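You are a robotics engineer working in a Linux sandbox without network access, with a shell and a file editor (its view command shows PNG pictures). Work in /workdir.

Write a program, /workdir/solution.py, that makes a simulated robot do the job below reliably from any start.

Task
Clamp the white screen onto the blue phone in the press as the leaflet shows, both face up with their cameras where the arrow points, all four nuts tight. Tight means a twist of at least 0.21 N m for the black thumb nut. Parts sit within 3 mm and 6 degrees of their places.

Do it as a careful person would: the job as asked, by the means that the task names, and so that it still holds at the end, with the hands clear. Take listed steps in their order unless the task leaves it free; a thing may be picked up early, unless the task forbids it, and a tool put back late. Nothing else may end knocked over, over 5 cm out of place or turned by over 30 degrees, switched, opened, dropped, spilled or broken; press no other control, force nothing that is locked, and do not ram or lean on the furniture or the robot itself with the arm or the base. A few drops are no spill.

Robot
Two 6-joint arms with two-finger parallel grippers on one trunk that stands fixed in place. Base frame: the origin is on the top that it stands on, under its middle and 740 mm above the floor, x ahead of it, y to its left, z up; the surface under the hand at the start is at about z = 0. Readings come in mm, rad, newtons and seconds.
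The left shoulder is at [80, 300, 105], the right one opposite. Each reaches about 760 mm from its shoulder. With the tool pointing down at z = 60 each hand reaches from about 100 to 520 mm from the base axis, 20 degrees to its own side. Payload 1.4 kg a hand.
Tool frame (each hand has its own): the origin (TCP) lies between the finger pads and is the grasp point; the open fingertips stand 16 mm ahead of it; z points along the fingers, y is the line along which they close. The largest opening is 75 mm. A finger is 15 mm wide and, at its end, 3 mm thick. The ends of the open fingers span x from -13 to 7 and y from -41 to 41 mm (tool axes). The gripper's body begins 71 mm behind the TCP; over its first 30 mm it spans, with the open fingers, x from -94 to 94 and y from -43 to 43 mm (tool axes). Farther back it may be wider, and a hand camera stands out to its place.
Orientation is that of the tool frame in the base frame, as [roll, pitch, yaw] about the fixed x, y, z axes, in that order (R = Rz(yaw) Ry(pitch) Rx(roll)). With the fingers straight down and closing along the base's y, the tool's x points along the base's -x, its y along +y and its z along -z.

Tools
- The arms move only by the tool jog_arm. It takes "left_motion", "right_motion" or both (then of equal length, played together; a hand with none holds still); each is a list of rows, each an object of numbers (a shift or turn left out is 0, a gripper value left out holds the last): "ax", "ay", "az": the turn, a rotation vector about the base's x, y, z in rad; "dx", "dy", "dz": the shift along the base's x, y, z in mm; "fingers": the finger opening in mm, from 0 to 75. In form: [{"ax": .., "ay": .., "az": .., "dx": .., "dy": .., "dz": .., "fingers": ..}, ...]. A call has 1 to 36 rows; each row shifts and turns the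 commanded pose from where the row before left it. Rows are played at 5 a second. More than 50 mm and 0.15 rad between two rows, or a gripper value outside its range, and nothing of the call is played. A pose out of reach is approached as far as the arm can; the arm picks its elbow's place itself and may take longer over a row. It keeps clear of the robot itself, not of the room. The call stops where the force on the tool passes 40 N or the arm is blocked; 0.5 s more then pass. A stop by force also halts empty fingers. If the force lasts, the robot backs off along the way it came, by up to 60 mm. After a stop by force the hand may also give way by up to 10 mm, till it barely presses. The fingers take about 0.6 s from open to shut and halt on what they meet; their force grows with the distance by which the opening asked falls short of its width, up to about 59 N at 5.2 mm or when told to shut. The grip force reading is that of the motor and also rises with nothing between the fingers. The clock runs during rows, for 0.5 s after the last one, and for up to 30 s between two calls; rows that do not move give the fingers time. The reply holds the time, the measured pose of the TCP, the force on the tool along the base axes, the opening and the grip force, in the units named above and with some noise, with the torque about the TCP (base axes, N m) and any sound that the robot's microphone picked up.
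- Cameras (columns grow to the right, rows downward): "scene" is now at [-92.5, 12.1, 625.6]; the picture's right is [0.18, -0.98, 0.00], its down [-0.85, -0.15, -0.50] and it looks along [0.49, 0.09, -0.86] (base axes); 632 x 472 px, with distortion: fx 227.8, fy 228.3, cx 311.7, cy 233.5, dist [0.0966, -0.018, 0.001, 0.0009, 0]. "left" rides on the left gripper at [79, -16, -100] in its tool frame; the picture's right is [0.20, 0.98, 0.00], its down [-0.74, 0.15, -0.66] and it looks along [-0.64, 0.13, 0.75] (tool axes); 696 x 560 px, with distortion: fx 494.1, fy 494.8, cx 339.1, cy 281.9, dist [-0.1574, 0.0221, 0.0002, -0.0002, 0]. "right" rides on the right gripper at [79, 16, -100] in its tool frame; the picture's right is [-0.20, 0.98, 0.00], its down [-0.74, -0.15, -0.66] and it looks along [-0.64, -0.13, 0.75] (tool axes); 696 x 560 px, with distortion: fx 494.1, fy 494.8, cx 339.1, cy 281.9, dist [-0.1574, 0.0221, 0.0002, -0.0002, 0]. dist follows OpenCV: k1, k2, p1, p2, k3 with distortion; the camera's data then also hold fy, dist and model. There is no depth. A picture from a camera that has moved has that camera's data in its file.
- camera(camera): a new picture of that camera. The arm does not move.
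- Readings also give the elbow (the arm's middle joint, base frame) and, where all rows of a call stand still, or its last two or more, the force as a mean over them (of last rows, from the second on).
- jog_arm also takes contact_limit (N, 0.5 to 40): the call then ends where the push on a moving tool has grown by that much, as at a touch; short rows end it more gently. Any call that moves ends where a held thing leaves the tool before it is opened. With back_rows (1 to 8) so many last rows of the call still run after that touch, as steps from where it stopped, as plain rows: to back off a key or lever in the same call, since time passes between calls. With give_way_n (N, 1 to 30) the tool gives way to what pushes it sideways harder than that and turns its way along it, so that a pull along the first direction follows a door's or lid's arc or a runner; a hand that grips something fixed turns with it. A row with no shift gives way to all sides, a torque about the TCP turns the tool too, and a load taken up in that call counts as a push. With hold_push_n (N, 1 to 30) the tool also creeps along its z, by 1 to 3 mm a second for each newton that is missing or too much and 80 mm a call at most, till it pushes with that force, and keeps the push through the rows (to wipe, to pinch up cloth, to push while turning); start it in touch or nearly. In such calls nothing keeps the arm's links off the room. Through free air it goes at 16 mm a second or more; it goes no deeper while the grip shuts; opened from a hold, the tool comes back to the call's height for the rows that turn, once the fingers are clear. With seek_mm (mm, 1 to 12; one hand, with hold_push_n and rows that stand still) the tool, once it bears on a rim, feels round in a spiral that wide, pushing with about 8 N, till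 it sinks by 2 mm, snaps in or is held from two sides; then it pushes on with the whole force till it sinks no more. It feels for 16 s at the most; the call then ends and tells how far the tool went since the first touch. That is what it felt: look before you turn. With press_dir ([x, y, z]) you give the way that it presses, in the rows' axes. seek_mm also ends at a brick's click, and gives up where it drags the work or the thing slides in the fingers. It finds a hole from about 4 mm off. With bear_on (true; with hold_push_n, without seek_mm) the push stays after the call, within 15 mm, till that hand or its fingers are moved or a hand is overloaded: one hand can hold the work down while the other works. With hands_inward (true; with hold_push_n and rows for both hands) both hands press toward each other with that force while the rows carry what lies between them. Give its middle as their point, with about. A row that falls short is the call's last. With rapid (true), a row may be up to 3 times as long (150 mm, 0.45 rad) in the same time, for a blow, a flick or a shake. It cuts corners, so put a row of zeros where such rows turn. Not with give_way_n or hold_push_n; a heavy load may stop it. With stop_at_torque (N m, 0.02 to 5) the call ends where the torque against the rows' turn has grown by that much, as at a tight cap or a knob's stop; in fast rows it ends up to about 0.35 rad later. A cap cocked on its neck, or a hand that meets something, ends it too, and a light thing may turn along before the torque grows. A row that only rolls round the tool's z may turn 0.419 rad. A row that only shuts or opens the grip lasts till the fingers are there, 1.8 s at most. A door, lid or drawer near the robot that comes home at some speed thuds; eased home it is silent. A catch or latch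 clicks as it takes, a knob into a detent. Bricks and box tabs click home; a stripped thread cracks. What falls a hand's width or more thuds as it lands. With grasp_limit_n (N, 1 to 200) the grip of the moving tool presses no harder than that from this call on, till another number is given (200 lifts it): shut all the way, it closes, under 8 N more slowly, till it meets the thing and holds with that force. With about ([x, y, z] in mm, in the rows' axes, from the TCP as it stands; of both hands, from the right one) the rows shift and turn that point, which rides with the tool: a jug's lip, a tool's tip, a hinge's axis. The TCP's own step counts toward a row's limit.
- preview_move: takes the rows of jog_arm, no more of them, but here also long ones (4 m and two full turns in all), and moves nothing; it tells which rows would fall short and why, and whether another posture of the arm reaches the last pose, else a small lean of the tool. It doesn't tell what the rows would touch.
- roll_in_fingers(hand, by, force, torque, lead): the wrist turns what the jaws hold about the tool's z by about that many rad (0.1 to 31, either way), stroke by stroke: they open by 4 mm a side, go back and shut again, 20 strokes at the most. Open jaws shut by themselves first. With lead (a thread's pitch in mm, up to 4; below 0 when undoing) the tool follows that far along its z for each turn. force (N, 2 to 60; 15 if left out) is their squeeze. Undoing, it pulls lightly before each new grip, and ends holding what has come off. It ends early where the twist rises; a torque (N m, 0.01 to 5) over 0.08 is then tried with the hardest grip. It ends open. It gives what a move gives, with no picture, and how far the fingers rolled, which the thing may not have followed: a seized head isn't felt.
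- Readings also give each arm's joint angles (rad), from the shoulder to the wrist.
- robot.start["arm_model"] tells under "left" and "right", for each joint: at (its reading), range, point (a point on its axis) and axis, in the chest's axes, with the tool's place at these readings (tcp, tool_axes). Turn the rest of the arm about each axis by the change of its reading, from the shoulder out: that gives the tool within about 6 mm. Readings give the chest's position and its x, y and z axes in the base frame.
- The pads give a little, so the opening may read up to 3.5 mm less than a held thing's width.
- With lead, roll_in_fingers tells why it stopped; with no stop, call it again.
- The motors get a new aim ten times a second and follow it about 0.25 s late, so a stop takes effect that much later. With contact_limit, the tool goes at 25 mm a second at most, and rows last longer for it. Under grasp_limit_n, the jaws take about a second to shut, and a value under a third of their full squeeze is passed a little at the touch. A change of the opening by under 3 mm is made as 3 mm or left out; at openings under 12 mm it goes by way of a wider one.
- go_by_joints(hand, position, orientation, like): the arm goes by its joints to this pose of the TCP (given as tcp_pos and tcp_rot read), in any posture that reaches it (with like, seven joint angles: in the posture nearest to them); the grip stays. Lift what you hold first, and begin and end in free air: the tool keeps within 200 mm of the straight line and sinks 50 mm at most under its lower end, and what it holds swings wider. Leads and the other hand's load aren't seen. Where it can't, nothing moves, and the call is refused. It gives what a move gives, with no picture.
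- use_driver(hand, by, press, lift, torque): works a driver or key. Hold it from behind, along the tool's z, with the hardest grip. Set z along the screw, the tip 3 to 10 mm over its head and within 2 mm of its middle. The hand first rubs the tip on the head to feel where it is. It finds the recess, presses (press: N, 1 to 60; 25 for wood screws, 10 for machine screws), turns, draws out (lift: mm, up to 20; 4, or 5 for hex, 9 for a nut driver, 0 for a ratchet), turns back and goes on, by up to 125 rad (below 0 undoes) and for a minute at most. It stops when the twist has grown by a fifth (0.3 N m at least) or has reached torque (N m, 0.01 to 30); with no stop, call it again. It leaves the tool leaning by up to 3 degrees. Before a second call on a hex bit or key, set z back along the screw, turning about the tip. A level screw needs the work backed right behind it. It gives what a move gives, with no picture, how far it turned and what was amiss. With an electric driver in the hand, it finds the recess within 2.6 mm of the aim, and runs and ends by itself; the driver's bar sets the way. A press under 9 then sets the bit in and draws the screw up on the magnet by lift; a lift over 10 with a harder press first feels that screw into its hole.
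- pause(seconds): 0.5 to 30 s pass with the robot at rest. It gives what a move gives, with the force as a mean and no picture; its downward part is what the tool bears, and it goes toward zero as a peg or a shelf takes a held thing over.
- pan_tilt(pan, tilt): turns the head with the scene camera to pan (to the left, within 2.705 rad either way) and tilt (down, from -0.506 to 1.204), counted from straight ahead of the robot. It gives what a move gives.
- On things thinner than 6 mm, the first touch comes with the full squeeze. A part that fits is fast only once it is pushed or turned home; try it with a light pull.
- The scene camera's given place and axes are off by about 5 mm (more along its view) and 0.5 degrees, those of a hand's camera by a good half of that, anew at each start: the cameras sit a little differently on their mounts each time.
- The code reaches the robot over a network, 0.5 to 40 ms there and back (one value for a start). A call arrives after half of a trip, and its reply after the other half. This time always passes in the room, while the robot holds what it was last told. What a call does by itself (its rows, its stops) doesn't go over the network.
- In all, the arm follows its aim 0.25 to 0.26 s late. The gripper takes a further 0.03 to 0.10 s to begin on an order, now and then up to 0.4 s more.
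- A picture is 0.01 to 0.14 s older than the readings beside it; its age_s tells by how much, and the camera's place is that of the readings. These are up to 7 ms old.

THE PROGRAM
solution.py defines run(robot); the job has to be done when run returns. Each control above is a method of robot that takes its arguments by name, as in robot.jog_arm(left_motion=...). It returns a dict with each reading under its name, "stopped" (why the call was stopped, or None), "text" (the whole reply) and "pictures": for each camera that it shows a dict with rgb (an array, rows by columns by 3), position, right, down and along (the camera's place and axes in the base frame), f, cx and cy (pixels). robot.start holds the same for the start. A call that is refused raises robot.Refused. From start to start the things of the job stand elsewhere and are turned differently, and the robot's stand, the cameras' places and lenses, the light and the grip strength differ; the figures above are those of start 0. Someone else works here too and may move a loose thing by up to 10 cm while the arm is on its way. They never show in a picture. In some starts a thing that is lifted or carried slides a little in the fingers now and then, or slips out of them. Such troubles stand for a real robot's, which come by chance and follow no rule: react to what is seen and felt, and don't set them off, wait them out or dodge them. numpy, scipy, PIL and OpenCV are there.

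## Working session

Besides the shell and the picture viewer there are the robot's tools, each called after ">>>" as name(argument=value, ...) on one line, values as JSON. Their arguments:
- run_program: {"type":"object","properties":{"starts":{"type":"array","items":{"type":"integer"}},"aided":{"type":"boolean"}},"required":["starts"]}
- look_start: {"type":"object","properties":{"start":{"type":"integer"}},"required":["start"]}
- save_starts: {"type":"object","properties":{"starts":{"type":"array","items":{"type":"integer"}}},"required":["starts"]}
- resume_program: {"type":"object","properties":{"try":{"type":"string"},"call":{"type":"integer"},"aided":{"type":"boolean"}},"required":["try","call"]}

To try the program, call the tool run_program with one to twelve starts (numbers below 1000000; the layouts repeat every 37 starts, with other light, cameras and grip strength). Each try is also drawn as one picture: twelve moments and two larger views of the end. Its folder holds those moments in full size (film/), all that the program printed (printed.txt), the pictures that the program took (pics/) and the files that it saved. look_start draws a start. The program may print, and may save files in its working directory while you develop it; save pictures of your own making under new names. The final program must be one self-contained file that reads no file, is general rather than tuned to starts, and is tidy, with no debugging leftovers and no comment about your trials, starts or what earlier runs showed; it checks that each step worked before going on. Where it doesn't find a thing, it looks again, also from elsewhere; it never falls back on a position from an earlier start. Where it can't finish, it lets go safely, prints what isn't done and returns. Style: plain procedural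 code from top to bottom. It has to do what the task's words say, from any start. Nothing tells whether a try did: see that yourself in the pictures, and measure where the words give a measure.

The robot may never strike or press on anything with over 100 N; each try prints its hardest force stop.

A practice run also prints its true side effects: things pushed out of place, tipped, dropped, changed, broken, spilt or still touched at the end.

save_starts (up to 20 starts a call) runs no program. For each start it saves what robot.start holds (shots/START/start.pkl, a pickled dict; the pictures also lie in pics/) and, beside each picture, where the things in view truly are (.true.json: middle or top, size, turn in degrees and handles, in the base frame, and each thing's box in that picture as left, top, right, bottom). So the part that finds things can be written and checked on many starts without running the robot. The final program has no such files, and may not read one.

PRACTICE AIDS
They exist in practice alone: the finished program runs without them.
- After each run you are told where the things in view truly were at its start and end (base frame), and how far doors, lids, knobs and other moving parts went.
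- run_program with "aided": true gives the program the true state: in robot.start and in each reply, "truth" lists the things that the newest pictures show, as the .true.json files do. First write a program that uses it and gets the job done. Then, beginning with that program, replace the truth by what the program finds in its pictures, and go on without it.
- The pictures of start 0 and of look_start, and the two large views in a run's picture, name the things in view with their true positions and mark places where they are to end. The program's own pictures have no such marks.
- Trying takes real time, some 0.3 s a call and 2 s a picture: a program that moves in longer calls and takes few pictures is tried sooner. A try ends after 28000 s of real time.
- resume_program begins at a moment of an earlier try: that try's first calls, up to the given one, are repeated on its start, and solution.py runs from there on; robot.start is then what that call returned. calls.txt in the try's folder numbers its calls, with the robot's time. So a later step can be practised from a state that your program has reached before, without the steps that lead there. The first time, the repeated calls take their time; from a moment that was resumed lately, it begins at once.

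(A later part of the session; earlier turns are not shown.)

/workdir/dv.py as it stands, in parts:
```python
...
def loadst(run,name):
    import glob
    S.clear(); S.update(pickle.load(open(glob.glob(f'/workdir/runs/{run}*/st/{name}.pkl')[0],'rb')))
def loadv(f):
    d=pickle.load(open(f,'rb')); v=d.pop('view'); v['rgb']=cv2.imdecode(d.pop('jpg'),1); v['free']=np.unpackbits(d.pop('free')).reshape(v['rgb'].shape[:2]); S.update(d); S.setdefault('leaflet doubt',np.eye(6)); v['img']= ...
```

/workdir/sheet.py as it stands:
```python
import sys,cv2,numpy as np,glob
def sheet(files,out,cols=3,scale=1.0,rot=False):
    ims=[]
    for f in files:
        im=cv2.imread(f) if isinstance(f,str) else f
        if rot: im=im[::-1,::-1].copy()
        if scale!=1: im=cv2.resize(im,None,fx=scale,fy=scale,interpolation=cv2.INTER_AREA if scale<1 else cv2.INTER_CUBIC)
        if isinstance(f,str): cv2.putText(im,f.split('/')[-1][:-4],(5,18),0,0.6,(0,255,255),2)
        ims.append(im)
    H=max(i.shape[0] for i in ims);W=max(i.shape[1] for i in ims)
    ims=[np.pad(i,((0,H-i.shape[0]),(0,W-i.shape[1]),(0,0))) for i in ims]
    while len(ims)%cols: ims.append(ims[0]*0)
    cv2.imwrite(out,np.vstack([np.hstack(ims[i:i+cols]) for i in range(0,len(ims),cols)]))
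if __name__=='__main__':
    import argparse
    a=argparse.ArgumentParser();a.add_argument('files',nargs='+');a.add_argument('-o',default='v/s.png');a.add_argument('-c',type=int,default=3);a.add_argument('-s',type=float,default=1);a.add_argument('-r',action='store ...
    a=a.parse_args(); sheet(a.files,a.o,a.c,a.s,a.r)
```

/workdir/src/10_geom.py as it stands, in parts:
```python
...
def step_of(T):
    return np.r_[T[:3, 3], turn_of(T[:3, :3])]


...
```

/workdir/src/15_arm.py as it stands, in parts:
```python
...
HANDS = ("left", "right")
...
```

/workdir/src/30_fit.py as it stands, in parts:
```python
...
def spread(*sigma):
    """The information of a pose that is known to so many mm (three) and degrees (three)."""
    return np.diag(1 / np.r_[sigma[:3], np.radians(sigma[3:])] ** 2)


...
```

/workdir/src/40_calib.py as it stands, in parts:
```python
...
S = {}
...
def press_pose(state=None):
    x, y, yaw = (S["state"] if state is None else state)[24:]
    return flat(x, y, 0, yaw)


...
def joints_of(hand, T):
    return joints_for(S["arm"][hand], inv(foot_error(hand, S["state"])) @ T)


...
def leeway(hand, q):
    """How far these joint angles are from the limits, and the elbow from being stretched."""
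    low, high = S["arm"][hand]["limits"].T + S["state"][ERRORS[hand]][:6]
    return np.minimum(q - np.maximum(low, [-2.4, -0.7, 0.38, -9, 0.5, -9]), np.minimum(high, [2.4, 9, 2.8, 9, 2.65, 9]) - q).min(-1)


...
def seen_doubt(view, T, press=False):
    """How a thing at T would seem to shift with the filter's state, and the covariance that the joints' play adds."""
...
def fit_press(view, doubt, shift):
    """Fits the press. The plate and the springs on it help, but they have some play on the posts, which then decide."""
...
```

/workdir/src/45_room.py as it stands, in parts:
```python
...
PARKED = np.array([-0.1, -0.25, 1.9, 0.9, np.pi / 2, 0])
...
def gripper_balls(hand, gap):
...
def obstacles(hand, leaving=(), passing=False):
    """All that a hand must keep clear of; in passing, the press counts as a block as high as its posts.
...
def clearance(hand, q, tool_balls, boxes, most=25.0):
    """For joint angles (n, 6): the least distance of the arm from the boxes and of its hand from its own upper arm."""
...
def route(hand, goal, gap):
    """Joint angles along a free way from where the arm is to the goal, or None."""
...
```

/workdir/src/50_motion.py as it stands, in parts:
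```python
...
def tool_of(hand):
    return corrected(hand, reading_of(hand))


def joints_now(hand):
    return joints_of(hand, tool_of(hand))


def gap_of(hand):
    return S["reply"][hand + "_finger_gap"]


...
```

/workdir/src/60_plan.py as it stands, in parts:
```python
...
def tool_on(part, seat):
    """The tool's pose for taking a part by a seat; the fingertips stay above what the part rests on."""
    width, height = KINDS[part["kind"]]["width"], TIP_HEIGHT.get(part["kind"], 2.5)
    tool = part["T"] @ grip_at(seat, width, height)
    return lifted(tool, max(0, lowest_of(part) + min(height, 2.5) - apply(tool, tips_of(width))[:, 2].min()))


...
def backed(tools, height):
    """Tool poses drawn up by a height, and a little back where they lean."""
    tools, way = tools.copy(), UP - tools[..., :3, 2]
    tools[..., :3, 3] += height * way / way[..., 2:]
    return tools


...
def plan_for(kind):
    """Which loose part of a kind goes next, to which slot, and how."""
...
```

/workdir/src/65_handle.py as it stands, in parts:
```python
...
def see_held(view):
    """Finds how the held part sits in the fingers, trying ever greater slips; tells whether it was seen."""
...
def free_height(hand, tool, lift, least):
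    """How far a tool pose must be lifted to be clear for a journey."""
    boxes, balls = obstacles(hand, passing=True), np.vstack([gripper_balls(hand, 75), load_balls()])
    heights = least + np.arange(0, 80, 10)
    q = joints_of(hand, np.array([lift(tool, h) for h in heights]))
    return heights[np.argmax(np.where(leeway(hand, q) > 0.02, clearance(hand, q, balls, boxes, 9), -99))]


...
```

View /workdir/v/s.png

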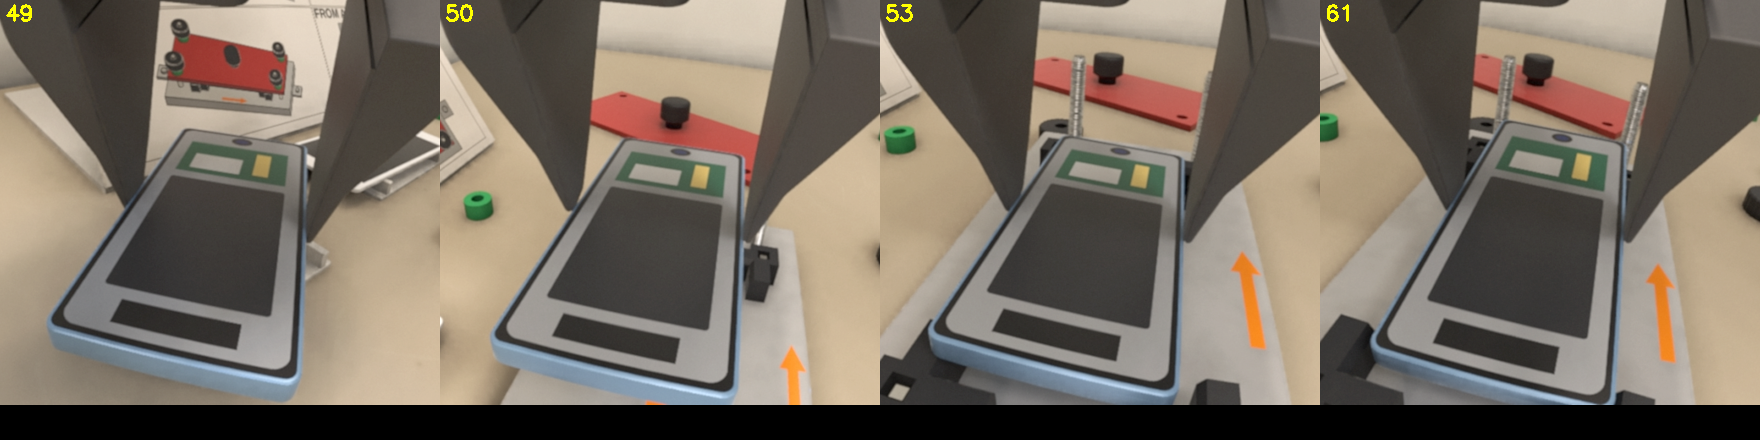

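```bash
cd /workdir; cat > t45.py <<'E'
from dv import *
import re
for run in sys.argv[1:]:
  for l in open(f'runs/{run}/log.txt'):
    m=re.match(r'\[\d+ p(\d+)\] press (\w+) none',l)
    if not m: continue
    n=int(m.group(1)); v=loadv(f'runs/{run}/st/p{n}.pkl')
    if np.linalg.norm((tool_of(v['hand'])-press_pose())[:2,3])>135: continue
    if S['held']: see_held(v)
    P=press_pose(); H,play=seen_doubt(v,P,True); doubt=H@S['doubt']@H.T+play; out=[]
    for sc,sh in ((1,int(np.clip(3*np.sqrt(np.trace(doubt[:3,:3]))*v['f']/np.linalg.norm(v['cam'][:3,3]-P[:3,3]),8,75))),(6,25)):
        f=fit_press(v,doubt*sc,sh)
        if f['T'] is None: continue
        noise=play+inv(f['info']/4+spread(30,30,30,10,10,10)); miss=step_of(inv(P)@f['T'])
        out.append('%d: %.2f %d chi %d %s'%(sh,f['match'],f['length'],miss@np.linalg.solve(H@S['doubt']@H.T+noise,miss),(miss*[1,1,1,57,57,57]).round(1)))
    print(run[4:],n,S['held'] and S['held']['kind'],*out)
E
python t45.py 025_start4 025_start11 025_start14 025_start19 025_start20 025_start33 | cut -c1-170
cat > t46.py <<'E'
from dv import *
loadst('025_start4','screen'); print(S['parked'])
for h in HANDS:
    q=joints_now(h); print(h,q,clearance(h,np.array([q,PARKED]),gripper_balls(h,gap_of(h)),obstacles(h,passing=True)))
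p=plan_for('pad'); tool=tool_on(p['part'],p['seat']); T=backed(tool,free_height('left',tool,backed,45)); q=joints_of('left',T); print(q,leeway('left',q),clearance('left',q[None],gripper_balls('left',73),obstacles('left',passing=True)))
t=time.time(); r=route('left',q,73); print(r is not None,time.time()-t)
t=time.time(); r=route('left',PARKED,73); print(r is not None,time.time()-t)
E
python t46.py
```

```text
start4 50 phone 12: 0.18 85 chi 2 [ 0.2  1.6 -0.3  0.1  0.   0.2] 25: 0.88 473 chi 55 [-2.  -7.3  2.6 -0.4 -0.5 -0.2]
start4 51 phone 12: 0.15 85 chi 2 [ 0.5  1.6 -0.   0.2 -0.1 -0. ] 25: 0.92 542 chi 64 [-1.4 -7.2  3.5 -0.1 -0.6 -0.1]
start4 52 phone 14: 0.44 528 chi 19 [ 0.1 -3.9 -1.  -0.2 -0.3  0.2] 25: 0.86 1099 chi 83 [-0.7 -6.9  3.8 -0.1 -0.9 -0. ]
start4 53 phone 14: 0.39 424 chi 23 [ 0.2 -4.8 -0.7 -0.3 -0.3  0.1] 25: 0.86 1141 chi 95 [-0.7 -7.9  3.7 -0.2 -0.9 -0.1]
start4 54 phone 14: 0.39 462 chi 17 [ 0.2 -3.2 -1.5 -0.2 -0.4  0.3] 25: 0.92 1172 chi 60 [-0.6 -6.   3.  -0.2 -0.8  0.1]
start4 55 phone 14: 0.41 477 chi 21 [ 0.  -3.8 -1.7 -0.2 -0.3  0.2] 25: 0.91 1079 chi 65 [-1.1 -6.6  2.7 -0.2 -0.8 -0. ]
start4 56 phone 14: 0.36 458 chi 35 [ 1.2 -5.6  1.3  0.1 -0.5  0. ] 25: 0.89 1248 chi 73 [-0.9 -6.6  3.3 -0.2 -0.8  0. ]
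start4 57 phone 14: 0.37 476 chi 35 [-0.9 -5.5  0.7 -0.1 -0.2 -0.3] 25: 0.61 846 chi 106 [ 2.3 -7.4  1.7 -0.5  1.  -1. ]
start4 58 phone 14: 0.45 540 chi 18 [ 0.1 -3.2 -1.5 -0.3 -0.2  0.4] 25: 0.90 1168 chi 57 [-0.9 -5.9  2.9 -0.2 -0.7  0.1]
start14 87 plate 10: 0.54 217 chi 10 [ 1.8  1.1 -1.3  0.2 -0.4 -0. ] 25: 0.56 221 chi 17 [ 2.5  2.5 -0.9  0.3 -0.5 -0.1]
start14 88 plate 10: 0.52 198 chi 2 [ 0.9  0.9 -0.5  0.1 -0.2 -0. ] 25: 0.52 197 chi 9 [ 1.2  2.6 -0.3  0.4 -0.2 -0.1]
start14 145 nut 9: 0.50 574 chi 6 [ 1.4 -0.1  0.   0.1 -0.2 -0.2] 25: 0.61 690 chi 8 [ 1.1  0.5 -0.5 -0.  -0.5 -0.6]
start19 68 plate 8: 0.48 163 chi 5 [ 0.8  0.8  0.9  0.1 -0.2  0.1] 25: 0.61 208 chi 89 [ 0.8  6.2  1.4  0.8 -0.1  0.6]
start19 69 plate 8: 0.54 177 chi 5 [ 0.8  0.9  0.9  0.1 -0.2  0.1] 25: 0.50 160 chi 41 [ 0.1  3.8  1.5  0.4 -0.2  0.3]
{'left': False, 'right': True}
left [0.96 0.7  1.01 1.06 1.61 0.18] [8.39 6.56]
right [-0.11 -0.25  1.9   0.91  1.57  0.  ] [25. 25.]
[ 2.25 -0.62  2.29  1.34  1.93  1.28] 0.08229597004180067 [12.54]
False 1.1759841442108154
True 0.12359023094177246
```

```bash
cd /workdir && wc -l src/*.py && cat mk.sh && ls
```

```text
   91 src/10_geom.py
   72 src/15_arm.py
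   82 src/20_edges.py
   41 src/25_hand.py
  103 src/27_parts.py
  163 src/30_fit.py
   86 src/35_colour.py
  124 src/40_calib.py
  152 src/45_room.py
  104 src/50_motion.py
  173 src/55_see.py
  170 src/58_survey.py
  233 src/60_plan.py
  247 src/65_handle.py
  128 src/70_screw.py
   66 src/80_main.py
 2035 total
#!/bin/bash
cat src/[0-9]*.py "$@" > solution.py; python3 -c "import ast;ast.parse(open('solution.py').read())" && wc -l solution.py
S0.pkl
S1.pkl
S2.pkl
S3.pkl
ba0.pkl
ba0.py
cal.py
calf.py
calp.pkl
calp.py
calq.py
calr.py
cals.py
crop.py
dev
dv.py
err_009_start0.pkl
err_009_start1.pkl
err_009_start2.pkl
err_009_start3.pkl
ev.sh
fixst.py
ins.py
leaf.pkl
lg.py
map.py
mk.sh
mont.py
mont2.py
mount0.pkl
pics
press.pkl
pv.py
runs
sheet.py
shots
solution.py
src
src_bak1
src_bak2
start0
t1.py
t10.py
t11.py
t12.py
t13.py
t14.py
t15.py
t16.py
t17.py
t18.py
t19.py
t2.py
t20.py
t21.py
t22.py
t23.py
t24.py
t25.py
t26.py
t27.py
t28.py
t29.py
t3.py
t30.py
t31.py
t32.py
t33.py
t34.py
t35.py
t36.py
t37.py
t38.py
t39.py
t4.py
t40.py
t41.py
t42.py
t43.py
t44.py
t45.py
t46.py
t5.py
t5b.py
t6.py
t7.py
t8.py
t9.py
tp.py
tplan.py
tr.py
tw.sh
v
```

```bash
cd /workdir && cat src/10_geom.py src/15_arm.py src/45_room.py src/50_motion.py
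```

```text
from itertools import compress

import cv2
import numpy as np
from numpy.linalg import inv
from scipy.optimize import linear_sum_assignment
from scipy.sparse.csgraph import dijkstra
from scipy.spatial.transform import Rotation

# ---------------------------------------------------------------- geometry (mm, rad; poses are 4 x 4)

UP = np.array([0.0, 0.0, 1.0])


def unit(v):
    v = np.asarray(v, float)
    return v / (np.linalg.norm(v, axis=-1, keepdims=True) + 1e-12)


def turn(v):
    return cv2.Rodrigues(np.asarray(v, float))[0]


def turn_of(R):
    return Rotation.from_matrix(R).as_rotvec()


def pose(p=(0, 0, 0), R=None):
    T = np.eye(4)
    T[:3, 3] = p
    if R is not None:
        T[:3, :3] = R
    return T


def flat(x, y, z=0.0, yaw=0.0):
    return pose((x, y, z), turn([0, 0, yaw]))


def apply(T, X):
    return np.asarray(X, float) @ T[:3, :3].T + T[:3, 3]


def step_of(T):
    return np.r_[T[:3, 3], turn_of(T[:3, :3])]


def stepped(d):
    return pose(d[:3], turn(d[3:]))


def yaw_of(T):
    return np.arctan2(T[1, 0], T[0, 0])


def tilt_of(T):
    return np.arccos(np.clip(T[2, 2], -1, 1))


def wrap(a):
    return (a + np.pi) % (2 * np.pi) - np.pi


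def gap_between(A, B):
    d = step_of(inv(A) @ B)
    return np.linalg.norm(d[:3]), np.linalg.norm(d[3:])


def lifted(T, dz):
    return pose((0, 0, dz)) @ T


def rect(x0, x1, y0, y1):
    return np.array([[x0, y0], [x1, y0], [x1, y1], [x0, y1]], float)


def circle(r, x=0.0, y=0.0, n=32):
    a = np.arange(n) * 2 * np.pi / n
    return np.c_[x + r * np.cos(a), y + r * np.sin(a)]


def rounded(a, b, r):
    t = np.linspace(0, np.pi / 2, 4)
    corners = [(a - r, b - r), (r - a, b - r), (r - a, r - b), (a - r, r - b)]
    return np.vstack([np.c_[x + r * np.cos(t + k * np.pi / 2), y + r * np.sin(t + k * np.pi / 2)]
                      for k, (x, y) in enumerate(corners)])


def at_height(poly, z):
    return np.c_[poly, np.full(len(poly), float(z))]


# ---------------------------------------------------------------- the arms

HANDS = ("left", "right")
JOINTS = [0, 1, 3, 4, 5, 6]
DOWN = np.diag([-1.0, 1.0, -1.0])


def arm_of(start, hand):
    """The arm's joints, and the measures of its upper arm, forearm and wrist."""
    model = start["arm_model"][hand]
    at, axis = np.array(model["at"])[JOINTS], unit(np.array(model["axis"])[JOINTS])
    point = np.array(model["point"])[JOINTS] + np.round(start["chest position"])
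    tool = pose(model["tcp"] + np.round(start["chest position"]),
                Rotation.from_matrix(np.array(model["tool_axes"]).T).as_matrix())
    wrist = point[5] + axis[5] * ((point[4] - point[5]) @ axis[5])
    links = np.diff([*point[1:4], wrist], axis=0)
    out = np.cross(axis[1], UP)
    foot = np.r_[point[0, :2], point[1, 2]]
    return dict(limits=np.array(model["range"])[JOINTS], side=-np.sign(axis[0, 2]), wrist=apply(inv(tool), wrist),
                shoulder=(foot, (point[1] - foot) @ out), lengths=np.linalg.norm(links, axis=1),
                bend=wrap(np.arctan2(links @ out, links @ UP) - np.cumsum(at[1:4])))


def arm_at(arm, q):
    """For joint angles: the tool's pose, and the points of shoulder, elbow, wrist bend and wrist."""
    q = np.asarray(q, float)[..., None]
    heading = -arm["side"] * q[..., 0, :]
    out = np.cos(heading) * (1, 0, 0) + np.sin(heading) * (0, 1, 0)
    across = np.cross(UP, out)
    angles = np.cumsum(q[..., 1:4, :], -2) + arm["bend"][:, None]
    links = np.sin(angles) * out[..., None, :] + np.cos(angles) * UP
    shoulder = (arm["shoulder"][0] + out * arm["shoulder"][1])[..., None, :]
    points = np.cumsum(np.concatenate([shoulder, links * arm["lengths"][:, None]], -2), -2)
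    z = np.sin(q[..., 4, :]) * links[..., 2, :] - arm["side"] * np.cos(q[..., 4, :]) * across
    pivot, roll = np.cross(links[..., 2, :], across), -arm["side"] * q[..., 5, :]
    x = np.sin(roll) * np.cross(pivot, z) - np.cos(roll) * pivot
    T = np.zeros(q.shape[:-2] + (4, 4))
    T[..., :3, :3], T[..., 3, 3] = np.stack([x, np.cross(z, x), z], -1), 1
    T[..., :3, 3] = points[..., 3, :] - T[..., :3, :3] @ arm["wrist"]
    return T, points


def tool_at(arm, q):
    return arm_at(arm, q)[0]


def joints_for(arm, T):
    """The joint angles for tool poses; a pose out of reach gives a stretched arm."""
    R = T[..., :3, :3]
    wrist = T[..., :3, 3] + R @ arm["wrist"]
    out = unit((wrist - arm["shoulder"][0]) * (1, 1, 0))
    across, along = np.cross(UP, out), R[..., 2]
    sideways = (along * across).sum(-1)
    last = unit(along - across * sideways[..., None])
    a, b, c = arm["lengths"]
    span = wrist - c * last - arm["shoulder"][0] - out * arm["shoulder"][1]
    d = np.linalg.norm(span, axis=-1)
    lean = np.arctan2((span * out).sum(-1), span[..., 2])
    upper = lean - np.arccos(np.clip((a * a + d * d - b * b) / (2 * a * d), -1, 1))
    fore = lean + np.arccos(np.clip((b * b + d * d - a * a) / (2 * b * d), -1, 1))
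    hand = np.arctan2((last * out).sum(-1), last[..., 2]) % (2 * np.pi)
    sums = np.stack([upper, fore, hand], -1) - arm["bend"]
    pivot = np.cross(last, across)
    roll = np.arctan2((R[..., 1] * pivot).sum(-1), -(R[..., 0] * pivot).sum(-1))
    return np.stack([-arm["side"] * np.arctan2(out[..., 1], out[..., 0]), *np.moveaxis(np.diff(sums, prepend=0), -1, 0),
                     np.arccos(-arm["side"] * sideways), -arm["side"] * roll], -1)


def aimed(yaw, lean=0.0, towards=0.0):
    """The tool pointing down with its camera side opposite yaw, leant so that its fingers point towards a heading."""
    return turn(lean * np.array([np.sin(towards), -np.cos(towards), 0])) @ turn([0, 0, yaw]) @ DOWN

# ---------------------------------------------------------------- keeping clear
# The arm is a cloud of balls (x, y, z, radius); an obstacle is a box with a margin.

WALLS = (610.0, 410.0)
PARKED = np.array([-0.1, -0.25, 1.9, 0.9, np.pi / 2, 0])
JOINT_REACH = np.array([450, 450, 350, 260, 190, 110])


def gripper_balls(hand, gap):
    s = 1 if hand == "left" else -1
    rows = [np.linspace((-44, 0, -100, 32), (-44, 0, -170, 33), 4), np.linspace((-10, 0, -116, 8), (70, -14 * s, -110, 9), 5),
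            [(87, -18 * s, -109, 24), (-80, 0, -95, 20)]]
    rows += [np.linspace((x, -42, -76, 15), (x, 42, -76, 15), 4) for x in (-20, -45, -70)]
    for side in (1, -1):
        for z, back, thick, count in ((14, -8, 3.2, 3), (7, -14, 4.4, 3), (-2, -22, 6, 3), (-12, -31, 8, 3),
                                      (-25, -43, 13.5, 3), (-42, -58, 21, 3), (-60, -95, 28, 4)):
            r, y = thick * 0.62, side * (gap + thick) / 2
            rows.append(np.linspace((6 - thick / 2, y, z, r), (back + thick / 2, y, z, r), count))
    return np.vstack(rows)


def arm_balls(hand, q, tool_balls):
    """For joint angles (n, 6): the balls of the whole arm, with those that ride on the tool last."""
    T, points = arm_at(S["arm"][hand], q)
    foot = foot_error(hand, S["state"])
    across = np.cross(UP, unit(points[:, 0] - S["arm"][hand]["shoulder"][0]))
    T, (shoulder, elbow, bend, wrist) = foot @ T, np.moveaxis(apply(foot, points), 1, 0)
    pivot = np.cross(unit(wrist - bend), across)
    fore = elbow + 60 * np.cross(unit(bend - elbow), across)
    parts = [(shoulder + (elbow - shoulder) * t, 48) for t in (0.3, 0.5, 0.75, 1)]
    parts += [(fore + (bend - fore) * t, 42) for t in (0, 0.25, 0.5, 0.75, 1)]
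    parts += [(wrist + pivot * 72, 38), (wrist + pivot * 45, 38), ((wrist + bend) / 2 + pivot * 35, 34)]
    links = np.stack([np.c_[p, np.full(len(p), r)] for p, r in parts], 1)
    riding = tool_balls[:, :3] @ np.swapaxes(T[:, :3, :3], 1, 2) + T[:, None, :3, 3]
    return np.concatenate([links, np.dstack([riding, np.tile(tool_balls[:, 3], (len(T), 1))])], 1)


def box(T, low, high, margin=0.0):
    low, high = np.array(low, float), np.array(high, float)
    return inv(T @ pose((low + high) / 2)), (high - low) / 2, margin


def part_boxes(part):
    kind, T = KINDS[part["kind"]], part["T"]
    if part["kind"] == "stop":
        return [box(T, (-7, -7, 0), (8, 8, 14)), box(T, (-21, -7, 0), (0, 3, 14)), box(T, (-7, -21, 0), (3, 0, 14))]
    if part["kind"] in ROUND:
        core = 0.4 * kind["high"][0]
        return [box(T, (-core, -core, 0), (core, core, kind["high"][2] - core), 1.2 * core)]
    knob = [box(T, (-14, -14, 0), (14, 14, 34))] if part["kind"] == "plate" else []
    return [box(T, kind["low"], kind["high"])] + knob


def fixed_boxes():
    """The walls, the next bench, the leaflet, the mast and the arms' feet."""
    P, base = press_pose(), np.eye(4)
    doubt = np.sqrt(np.diag(S["leaflet doubt"]))
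    boxes = [box(P, (WALLS[0], -2000, -100), (2000, 2000, 1500), 14), box(P, (-2000, WALLS[1], -100), (2000, 2000, 1500), 14),
             box(P, (-2000, -2000, -100), (-WALLS[0] - 40, 2000, 150), 14),
             box(S["leaflet"] @ LEAFLET_FACE, (-210, 0, -170), (210, 298, 0), 2 + 1.5 * max(doubt[:2])),
             box(base, (-70, -25, 0), (25, 25, 800), 22), box(base, (-35, -35, 0), (35, 35, 5), 20)]
    for hand in HANDS:
        foot = pose(S["arm"][hand]["shoulder"][0] * (1, 1, 0))
        boxes += [box(foot, (-36, -100, -20), (36, 100, 2)), box(foot, (-15, -15, 0), (15, 15, 120), 45)]
    return boxes


def obstacles(hand, leaving=(), passing=False):
    """All that a hand must keep clear of; in passing, the press counts as a block as high as its posts.

    A hand leaves its parking place only when the other one is parked.
    """
    P = press_pose()
    boxes = fixed_boxes() + [box(P, (-143, -12, 0), (143, 12, 9)), box(P, (-120, -60, 0), (120, 60, SLAB_TOP))]
    boxes += [box(P, (*(post - 1), 0), (*(post + 1), POST_TOP - 3), 3) for post in POSTS]
    boxes += [box(P @ T, (x - 2, -20, 0), (x + 2, 20, STAND[1][2])) for T in STANDS for x in (-38, 38)]
    if passing:
        boxes += [box(P, (-104, -41, 0), (104, 41, POST_TOP)), box(P, (-2000, -2000, -100), (2000, 2000, 20))]
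    for part in S["parts"]:
        if part is not S["held"] and not any(part is other for other in leaving):
            boxes += part_boxes(part)
    other = other_hand(hand)
    q = PARKED if S["parked"][hand] else joints_now(other)
    balls = arm_balls(other, q[None], gripper_balls(other, 75))[0]
    return boxes + [box(pose(b[:3]), (0, 0, 0), (0, 0, 0), b[3] + 25) for b in balls[(balls[:, 3] > 14)]]


def clearance(hand, q, tool_balls, boxes, most=25.0):
    """For joint angles (n, 6): the least distance of the arm from the boxes and of its hand from its own upper arm."""
    balls = arm_balls(hand, q, tool_balls)
    upper, riding = balls[:, :3, None], balls[:, None, 12:]
    own = np.linalg.norm(upper[..., :3] - riding[..., :3], axis=-1) - upper[..., 3] - riding[..., 3]
    least = np.minimum(own.min((1, 2)), most)
    balls = balls[:, 2:]
    low, high = (balls[..., :3] - balls[..., 3:]).min(0), (balls[..., :3] + balls[..., 3:]).max(0)
    middle, extent = (low + high) / 2, (high - low) / 2
    for into, half, margin in boxes:
        near = (np.abs(apply(into, middle)) - extent @ np.abs(into[:3, :3].T) - half).max(1) < most + margin
        if near.any():
            d = np.abs(apply(into, balls[:, near, :3])) - half
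            distance = np.linalg.norm(np.maximum(d, 0), axis=-1) + np.minimum(d.max(-1), 0) - balls[:, near, 3]
            least = np.minimum(least, distance.min(1) - margin)
    return least


def load_balls():
    """The held part as balls in the tool's frame."""
    if S["held"] is None:
        return np.zeros((0, 4))
    kind = KINDS[S["held"]["kind"]]
    xs, ys = [np.linspace(a + 3, b - 3, 2 + int((b - a) / 35)) for a, b in zip(kind["low"][:2], kind["high"][:2])]
    points = apply(inv(S["grip"]), [(x, y, 4) for x in xs for y in ys])
    return np.c_[points, np.full(len(points), 4.0)]


def between(a, b):
    return np.linspace(a, b, 2 + int(np.abs((b - a) * JOINT_REACH).max() / 12))


def route(hand, goal, gap):
    """Joint angles along a free way from where the arm is to the goal, or None."""
    start, balls = joints_now(hand), np.vstack([gripper_balls(hand, gap), load_balls()])
    boxes = obstacles(hand, passing=True)
    ends = clearance(hand, np.array([start, goal]), balls, boxes)

    def free(a, b):
        path = between(a, b)
        from_ends = np.linalg.norm((path - np.array([start, goal])[:, None]) * JOINT_REACH, axis=2)
        needed = np.minimum((ends[:, None] - 1 + from_ends / 15).min(0), 9)
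        return (clearance(hand, path, balls, boxes) >= needed).all()

    corners, joined = np.array([start, goal]), {}
    for scatter in (0.15, 0.3, 0.3, 0.6, 0.6, 0.9):
        length = np.linalg.norm((corners[:, None] - corners) * JOINT_REACH, axis=2) + 30
        for _ in range(60):
            for edge, is_free in joined.items():
                length[edge] = length[edge[::-1]] = length[edge] * is_free
            before, way = dijkstra(length, indices=0, return_predecessors=True)[1], [1]
            while before[way[0]] >= 0:
                way.insert(0, before[way[0]])
            edges = [tuple(sorted(edge)) for edge in zip(way, way[1:])]
            if not edges:
                break
            if all(joined.get(edge) or joined.setdefault(edge, free(*corners[list(edge)])) for edge in edges):
                return np.vstack([between(corners[a], corners[b])[1:] for a, b in zip(way, way[1:])])
        along = np.clip(S["dice"].uniform(-0.2, 1.2, (200, 1)) + S["dice"].normal(0, scatter, (200, 6)), 0, 1)
        via = start + (goal - start) * along + scatter * S["dice"].normal((0, -0.8, 0, 0, 0, 0), (0.4, 0.8, 0.8, 0.8, 0.3, 0.6), (200, 6))
        via[:, 1:] += (PARKED - via)[:, 1:] * S["dice"].uniform(0, scatter, (200, 1))
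        via = np.vstack([start, via[leeway(hand, via) > 0.05]])
        corners = np.vstack([corners, via[1:][clearance(hand, via, balls, boxes)[1:] > 14][:25]])
    return None

# ---------------------------------------------------------------- moving


def other_hand(hand):
    return HANDS[hand == "left"]


def reading_of(hand):
    reply = S["reply"]
    return pose(reply[hand + "_tcp_pos"], Rotation.from_euler("xyz", reply[hand + "_tcp_rot"]).as_matrix())


def tool_of(hand):
    return corrected(hand, reading_of(hand))


def joints_now(hand):
    return joints_of(hand, tool_of(hand))


def gap_of(hand):
    return S["reply"][hand + "_finger_gap"]


def way_between(A, B):
    """The shift and the turn, about the base's axes, that take A to B."""
    return np.r_[B[:3, 3] - A[:3, 3], turn_of(B[:3, :3] @ A[:3, :3].T)]


def moved_by(T, way):
    return pose(T[:3, 3] + way[:3], turn(way[3:]) @ T[:3, :3])


def move(hand, poses, fingers=None, step=45.0, rest=1, wait=0, **options):
    """Takes the tool through the poses; gives why it stopped, or None. S["aim"] follows the commanded pose."""
    steps, aim, swing = [np.zeros(6)] * wait, S["aim"][hand], 0.42 if options.get("rapid") else 0.145
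    for T in poses:
        way = way_between(aim, as_read(hand, T))
        count = int(max(np.linalg.norm(way[:3]) / step, np.linalg.norm(way[3:]) / swing)) + 1
        steps += [way / count] * count
        aim = moved_by(aim, way)
    steps += [np.zeros(6)] * rest
    grip = {} if fingers is None else {"fingers": float(fingers)}
    rows = [dict(zip(("dx", "dy", "dz", "ax", "ay", "az"), map(float, way)), **grip) for way in steps]
    for first in range(0, len(rows), 36):
        reply = S["reply"] = S["robot"].jog_arm(**{hand + "_motion": rows[first:first + 36]}, **options)
        if reply["stopped"] or "out of reach" in reply["text"]:
            S["aim"][hand] = reading_of(hand)
            return reply["stopped"] or "out of reach"
    S["aim"][hand] = aim
    return None


def allow_for_lag(hand):
    """In free air, takes up what the tool lacks of its aim, so that the next move makes up for it."""
    way = way_between(S["aim"][hand], reading_of(hand))
    usual = np.r_[1.5, 1.5, 1.5, 0.008, 0.008, 0.008]
    S["aim"][hand] = moved_by(S["aim"][hand], way - 0.65 * np.clip(way, -usual, usual))


def settle(hand, T, within, tries=6, fingers=None):
    """Brings the tool to T in free air, again and again until it is that near; tells whether nothing stopped it."""
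    for _ in range(tries):
        if move(hand, [T], fingers):
            return False
        allow_for_lag(hand)
        miss = way_between(tool_of(hand), T)
        if np.linalg.norm(miss * (1, 1, 0.5, 50, 50, 70)) < within:
            break
    return True


def set_fingers(hand, gap, squeeze=None, rest=3):
    limit = {} if squeeze is None else {"grasp_limit_n": squeeze}
    return move(hand, [], gap, rest=rest, **limit)


def travel(hand, T, fingers=None):
    """Takes the tool to T round all obstacles, with the other arm parked; tells whether it got there."""
    if not park(other_hand(hand)):
        return False
    S["parked"][hand] = False
    path = route(hand, joints_of(hand, T), gap_of(hand) if fingers is None else max(fingers, gap_of(hand)))
    return path is not None and follow(hand, path, fingers)


def follow(hand, path, fingers=None):
    poses, kept = tool_for(hand, path), [tool_of(hand)]
    for T, after in zip(poses, poses[1:]):
        way = way_between(kept[-1], after)
        if np.linalg.norm(way[:3]) > 42 or np.linalg.norm(way[3:]) > 0.135:
            kept.append(T)
    stopped = move(hand, kept[1:] + [poses[-1]], fingers)
    allow_for_lag(hand)
    return not stopped


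def park(hand):
    """Folds the arm up on its own side."""
    if not S["parked"][hand]:
        path = route(hand, PARKED, gap_of(hand))
        S["parked"][hand] = path is not None and follow(hand, path)
    return S["parked"][hand]
```

```bash
cd /workdir && cat src/40_calib.py src/55_see.py
```

```text
# ---------------------------------------------------------------- where the hands truly are
# A Kalman filter learns, from pictures of the press, each arm's joint offsets (6) and the error of its foot (6),
# and the press's place (x, y, yaw). The state of the whole job is kept in S.

S = {}
ERRORS = {"left": slice(0, 12), "right": slice(12, 24)}
ARM_SAG = np.radians([0, 0.45, -0.3, 0, 0, 0, 0, 0, 0, 0, -0.95, 0])
ARM_DOUBT = np.r_[np.radians([0.4, 0.5, 0.4, 3, 1.6, 2.2]), 1.3, 1.8, 1.3, np.radians([0.2, 0.3, 0.15])]
PLAY = np.r_[0.5, 0.5, 0.5, np.radians([0.14, 0.14, 0.14])]


def begin_filter(press):
    """In the arms' rest pose the fingertips are read truly, which ties each foot's shift to the other errors."""
    state, tied = np.r_[ARM_SAG, ARM_SAG, press[:2, 3], yaw_of(press)], np.eye(27)
    for hand in HANDS:
        home, foot = S["home"][hand], ERRORS[hand].start + np.arange(6, 9)
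        tips = np.array([corrected(hand, home, state + d)[:3, 3] for d in np.vstack([np.zeros(27), 1e-4 * np.eye(27)])])
        tied[foot] += tied[foot] - (tips[1:] - tips[0]).T / 1e-4
        state[foot] += home[:3, 3] - tips[0]
    S["state"] = state
    S["doubt"] = tied @ np.diag(np.r_[ARM_DOUBT, ARM_DOUBT, 8, 8, np.radians(1.2)] ** 2) @ tied.T


def press_pose(state=None):
    x, y, yaw = (S["state"] if state is None else state)[24:]
    return flat(x, y, 0, yaw)


def foot_error(hand, state):
    foot = pose(S["arm"][hand]["shoulder"][0] * (1, 1, 0))
    return foot @ stepped(state[ERRORS[hand]][6:]) @ inv(foot)


def with_offsets(arm, T, offsets):
    return tool_at(arm, joints_for(arm, T) + offsets)


def corrected(hand, reading, state=None):
    state = S["state"] if state is None else state
    return foot_error(hand, state) @ with_offsets(S["arm"][hand], reading, state[ERRORS[hand]][:6])


def as_read(hand, T):
    return with_offsets(S["arm"][hand], inv(foot_error(hand, S["state"])) @ T, -S["state"][ERRORS[hand]][:6])


def joints_of(hand, T):
    return joints_for(S["arm"][hand], inv(foot_error(hand, S["state"])) @ T)


def tool_for(hand, q):
    return foot_error(hand, S["state"]) @ tool_at(S["arm"][hand], q)


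def leeway(hand, q):
    """How far these joint angles are from the limits, and the elbow from being stretched."""
    low, high = S["arm"][hand]["limits"].T + S["state"][ERRORS[hand]][:6]
    return np.minimum(q - np.maximum(low, [-2.4, -0.7, 0.38, -9, 0.5, -9]), np.minimum(high, [2.4, 9, 2.8, 9, 2.65, 9]) - q).min(-1)


def carried(T):
    """Takes a small step in one frame to the same step in a frame in which that one has the pose T."""
    R = T[:3, :3]
    return np.block([[R, np.cross(T[:3, 3], R.T).T], [np.zeros((3, 3)), R]])


def seen_doubt(view, T, press=False):
    """How a thing at T would seem to shift with the filter's state, and the covariance that the joints' play adds."""
    hand, columns = view["hand"], []
    tool = corrected(hand, view["reading"])
    for k in range(27):
        state = S["state"] + 1e-4 * (np.arange(27) == k)
        thing = press_pose(state) @ inv(press_pose()) @ T if press else T
        moved = corrected(hand, view["reading"], state) if k // 12 == HANDS.index(hand) else tool
        columns.append(step_of(inv(T) @ tool @ inv(moved) @ thing) / 1e-4)
    G = carried(inv(T) @ tool)
    return np.array(columns).T, G @ np.diag(PLAY ** 2) @ G.T


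def models_of(parts):
    return [(KINDS[part["kind"]]["model"], part["T"]) for part in parts]


def fit_press(view, doubt, shift):
    """Fits the press. The plate and the springs on it help, but they have some play on the posts, which then decide."""
    P = press_pose()
    helps = [part["placed"] and part["kind"] in ("plate", "spring") for part in S["parts"]]
    helpers = [(model, inv(P) @ T) for model, T in models_of(compress(S["parts"], helps))]
    others = models_of(part for part, helping in zip(S["parts"], helps) if not helping)
    guesses = [P @ flat(0, 0, 0, a) for a in (np.radians([0, -2.5, 2.5, -5, 5]) if shift > 20 else [0])]
    reaches = (14, 9, 6, 4, 3, 2, 2) if shift > 20 else (5, 4, 3, 2, 2)
    found = best_fit(view, joined([(PRESS, np.eye(4))] + helpers), guesses, inv(doubt), shift, reaches, others, mean=P)
    if helpers and found["match"] > 0:
        play = inv(spread(0.5, 0.5, 0.5, 0.2, 0.2, 0.2))
        prior = inv(inv(found["info"] + inv(doubt)) + play)
        bare = fit(view, PRESS, found["T"], prior, (4, 3, 2), others + [(model, found["T"] @ T) for model, T in helpers])
        found.update(T=bare["T"], info=bare["info"] + prior)
    return found


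def learn_from_press(view):
    """Finds the press in a hand's picture and improves the filter; gives the fit, in the view's new frame."""
    P = press_pose()
    H, play = seen_doubt(view, P, True)
    doubt = H @ S["doubt"] @ H.T + play
    distance = np.linalg.norm(view["cam"][:3, 3] - P[:3, 3])
    shift = int(np.clip(3 * np.sqrt(np.trace(doubt[:3, :3])) * view["f"] / distance, 8, 75))
    found = fit_press(view, doubt, shift)
    if found["match"] < 0.55 or found["length"] < (350 if shift > 20 else 130):
        return None
    noise = play + inv(found["info"] / 4 + spread(30, 30, 30, 10, 10, 10))
    miss, total = step_of(inv(P) @ found["T"]), H @ S["doubt"] @ H.T + noise
    if miss @ np.linalg.solve(total, miss) > 60:
        return None
    gain = S["doubt"] @ H.T @ inv(total)
    S["state"] = S["state"] + gain @ miss
    S["doubt"] = S["doubt"] - gain @ H @ S["doubt"] + np.diag(np.r_[ARM_DOUBT, ARM_DOUBT, 0, 0, 0] / 100) ** 2
    S["leaflet"] = press_pose() @ inv(P) @ S["leaflet"]
    for part in S["parts"]:
        part["T"] = press_pose() @ inv(P) @ part["T"]
    camera = corrected(view["hand"], view["reading"]) @ S["mount"][view["hand"]]
    found["T"], view["cam"] = camera @ inv(view["cam"]) @ found["T"], camera
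    return found

# ---------------------------------------------------------------- looking


def view_of(picture):
    axes = np.array([picture["right"], picture["down"], picture["along"]]).T
    return dict(img=cv2.GaussianBlur(picture["rgb"].astype(np.float32), (0, 0), 0.7), f=picture["f"], fy=picture["fy"],
                cx=picture["cx"], cy=picture["cy"], dist=np.array(picture["dist"], float),
                cam=pose(picture["position"], Rotation.from_matrix(axes).as_matrix()),
                free=np.ones(picture["rgb"].shape[:2], np.uint8))


def snap(camera):
    return view_of(S["robot"].camera(camera=camera)["pictures"][camera])


def with_grey_table(view, camera):
    if camera not in S["table"]:
        S["table"][camera] = table_colour(view)
    view["img"] *= (150 / S["table"][camera]).astype(np.float32)
    return view


def paint_out(view, mask, points):
    """Clears the convex hull of these points in a mask."""
    X = apply(inv(view["cam"]), points)
    X = np.linspace(X[:, None], X[None], 7).reshape(-1, 3)
    X = X[X[:, 2] > 0.55 * np.linalg.norm(X[:, :2], axis=1)]
    if len(X) > 2:
        cv2.fillConvexPoly(mask, cv2.convexHull(np.round(project(view, X)).astype(np.int32)), 0)


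def corners_of(T, low, high):
    return apply(T, [(x, y, z) for x in (low[0], high[0]) for y in (low[1], high[1]) for z in (low[2], high[2])])


def paint_out_balls(view, balls):
    X = apply(inv(view["cam"]), balls[:, :3])
    for centre, radius in zip(X, balls[:, 3]):
        if centre[2] > radius:
            ring = circle(radius * 1.15 + 3, n=12) @ unit([np.cross(centre, (0, 1, 0)), np.cross(centre, np.cross(centre, (0, 1, 0)))])
            cv2.fillConvexPoly(view["free"], cv2.convexHull(np.round(project(view, centre + ring)).astype(np.int32)), 0)


def paint_out_arms(view, own=None):
    for hand in HANDS:
        balls = arm_balls(hand, joints_now(hand)[None], gripper_balls(hand, gap_of(hand)))[0]
        foot = S["arm"][hand]["shoulder"][0]
        paint_out_balls(view, np.vstack([balls[:2] if hand == own else balls, [(*foot[:2], z, 46) for z in (30, 70, 110, 150)]]))
        paint_out(view, view["free"], corners_of(pose(foot * (1, 1, 0)), (-42, -106, 0), (42, 106, 12)))
    paint_out_balls(view, np.array([(0, 0, 5, 50)] + [(0, 0, z, 24) for z in range(30, 450, 20)]))


def look(hand):
    view = snap(hand)
    view.update(hand=hand, reading=reading_of(hand), cam=tool_of(hand) @ S["mount"][hand])
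    view["free"] = free_of_gripper(view, S["mount"][hand], gap_of(hand))
    paint_out_arms(view, hand)
    return with_grey_table(view, hand)


def measure_mount(hand):
    """Finds how the camera sits on the gripper from the outlines of the fingers."""
    nominal = nominal_mount(hand)
    G = carried(inv(pose(nominal[:3, 3])))
    info, T = G.T @ spread(2.5, 2.5, 3.5, 0.25, 0.25, 0.25) @ G, np.eye(4)
    for k, gap in enumerate((75, 50, 25)):
        set_fingers(hand, gap)
        view, model, mean = snap(hand), finger_model(gap_of(hand)), T
        view["cam"], view["free"][440:] = nominal, 0
        if k == 0:
            T = fit(view, model, slid_to_edges(view, model, T, 28)[1], info, (12, 8, 6, 4), mean=mean)["T"]
        found = fit(view, model, T, info, (3, 2, 2), mean=mean)
        T, info = found["T"], info + found["info"]
    S["mount"][hand] = inv(T) @ nominal
    free = free_of_gripper(view, S["mount"][hand], 75)
    S["lens"][hand] = dict(view, free=cv2.erode(free, np.ones((51, 51), np.uint8), borderValue=0))


def in_the_way(leaving=None):
    """The models and poses of all that may hide a part."""
    return [(PRESS, press_pose())] + models_of(part for part in S["parts"] if part is not leaving)


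def table_mask(view):
    """The pixels in which a loose part may show."""
    mask = view["free"].copy()
    paint_out(view, mask, corners_of(S["leaflet"] @ LEAFLET_FACE, (-216, -4, -1), (216, 310, 6)))
    for part in S["parts"]:
        kind = KINDS[part["kind"]]
        if part["placed"] or part is S["held"]:
            paint_out(view, mask, corners_of(part["T"], kind["low"] - 2, kind["high"] + 2))
    return mask


def on_bench(X):
    x, y = np.abs(apply(inv(press_pose()), np.c_[np.atleast_2d(X)[:, :2], np.zeros(len(np.atleast_2d(X)))]).T[:2])
    return (x < WALLS[0] - 10) & (y < WALLS[1] - 10)


def footprint(view, kind, T):
    """The pixels that a part covers."""
    mask = np.ones_like(view["free"])
    model = KINDS[kind]["model"]
    if kind == "stop":
        for low, high in (((-7, -7, 0), (8, 8, 14)), ((-21, -6, 0), (0, 3, 13)), ((-6, -21, 0), (3, 0, 13))):
            paint_out(view, mask, corners_of(T, low, high))
    else:
        cv2.fillConvexPoly(mask, cv2.convexHull(np.round(pixels_of(view, apply(T, model["X"]))).astype(np.int32)), 0)
    return 1 - mask


# Per kind: the height and the areas of its patch of colour, and the patch's place along the part's x.
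PATCHES = {"plate": (5, 5000, 30000, 0), "pad": (8, 2500, 12000, 0), "screen": (11, 1500, 8500, -2),
           "phone": (14, 1200, 4000, -15), "nut": (7, 350, 4000, 0), "stop": (7, 300, 4000, 0), "spring": (7, 120, 1500, 0)}


def guesses_for(kind, blob):
    """Poses that a part may have where this patch of colour is, and how far it may be off them."""
    x, y = blob["at"]
    if kind in ("phone", "screen"):
        height, _, _, offset = PATCHES[kind]
        rolls = [pose((0, 0, 0), turn([np.radians(a), 0, 0])) for a in (0, -12, 12, -21, 21)]
        return ([flat(x, y, height, blob["yaw"] + a) @ roll @ pose((-offset, 0, -KINDS[kind]["high"][2]))
                 for a in (0, np.pi) for roll in rolls], spread(20, 20, 10, 15, 6, 15))
    if kind == "stop":
        return ([flat(x, y, 0, a) @ flat(3.5, 3.5) for a in np.arange(24) * np.pi / 12], spread(15, 15, 2.5, 0.7, 0.7, 15))
    if kind in ROUND:
        return [flat(x, y)], spread(15, 15, 2.5, 0.7, 0.7, 0.5)
    return [flat(x, y, 0, blob["yaw"] + np.radians(a)) for a in (0, -8, 8, -20, 20)], spread(40, 40, 4, 1.5, 1.5, 15)


def fit_blob(view, kind, blob, mask):
    guesses, prior = guesses_for(kind, blob)
    scale = view["f"] / np.linalg.norm(np.r_[blob["at"], 0] - view["cam"][:3, 3])
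    small = KINDS[kind]["count"] > 1
    shift = int(np.clip(scale * (max(blob["size"][0] / 2 - 12, 4) if small else 30), 6, 70))
    reaches = (6, 4, 3, 2, 2) if small else (14, 9, 6, 4, 3, 2, 2)
    found = best_fit(view, KINDS[kind]["model"], guesses, prior, shift, reaches, [(PRESS, press_pose())], keep=3 if small else 5)
    if found["match"] < (0.76 if kind in ("stop", "nut", "phone") else 0.7):
        return None
    i = visible_edges(view, KINDS[kind]["model"], found["T"], [] if small else [(PRESS, press_pose())])[0]
    whole = dict(view, free=np.ones((3000, 3000), np.uint8), cx=view["cx"] + 1000, cy=view["cy"] + 1000)
    shown = len(i) / len(visible_edges(whole, KINDS[kind]["model"], found["T"])[0])
    covered = footprint(view, kind, found["T"])
    filled = mask[(covered > 0) & (view["free"] > 0)].mean() if kind not in ("phone", "screen") else 1
    if shown < (0.8 if small else 0.45) or filled < (0.7 if small else 0.6):
        return None
    return dict(found, kind=kind, covered=covered, worth=found["match"] + 0.4 * (shown - 1) - view["f"] / scale / 1500)


def spot_parts(view):
    """The loose parts that a hand's picture shows."""
    allowed, spotted = table_mask(view), []
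    masks = {colour: coloured(view, colour) for colour in ("dark", "red", "yellow", "green")}
    for group in (["plate"], ["phone", "screen"], ["pad"], ["nut", "stop"], ["nut", "stop"], ["spring"], ["spring"]):
        if all(sum(p["kind"] == kind and p["placed"] for p in S["parts"]) == KINDS[kind]["count"] for kind in group):
            continue
        mask = masks[KINDS[group[0]]["colour"]]
        height, least, most = PATCHES[group[0]][0], min(PATCHES[k][1] for k in group), max(PATCHES[k][2] for k in group)
        patches = cv2.morphologyEx(mask * allowed, cv2.MORPH_OPEN, np.ones((3, 3), np.uint8))
        for blob in blobs(view, patches, height, least, most):
            sight = np.r_[blob["at"], 0] - view["cam"][:3, 3]
            if not on_bench(blob["at"]) or np.linalg.norm(sight) > 600 or not mask_at(allowed | ~patches, blob["pixel"]):
                continue
            fits = [fit_blob(view, kind, blob, mask) for kind in group if PATCHES[kind][1] < blob["area"] < PATCHES[kind][2]]
            best = max(filter(None, fits), key=lambda f: f["match"], default=None)
            if best and allowed[best["covered"] > 0].mean() > 0.4:
                spotted.append(best)
                allowed = allowed * (1 - cv2.dilate(best["covered"], np.ones((7, 7), np.uint8)))
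                if best["kind"] == "plate":
                    paint_out(view, allowed, corners_of(best["T"], (-17, -17, 0), (17, 17, 36)))
    return spotted
```

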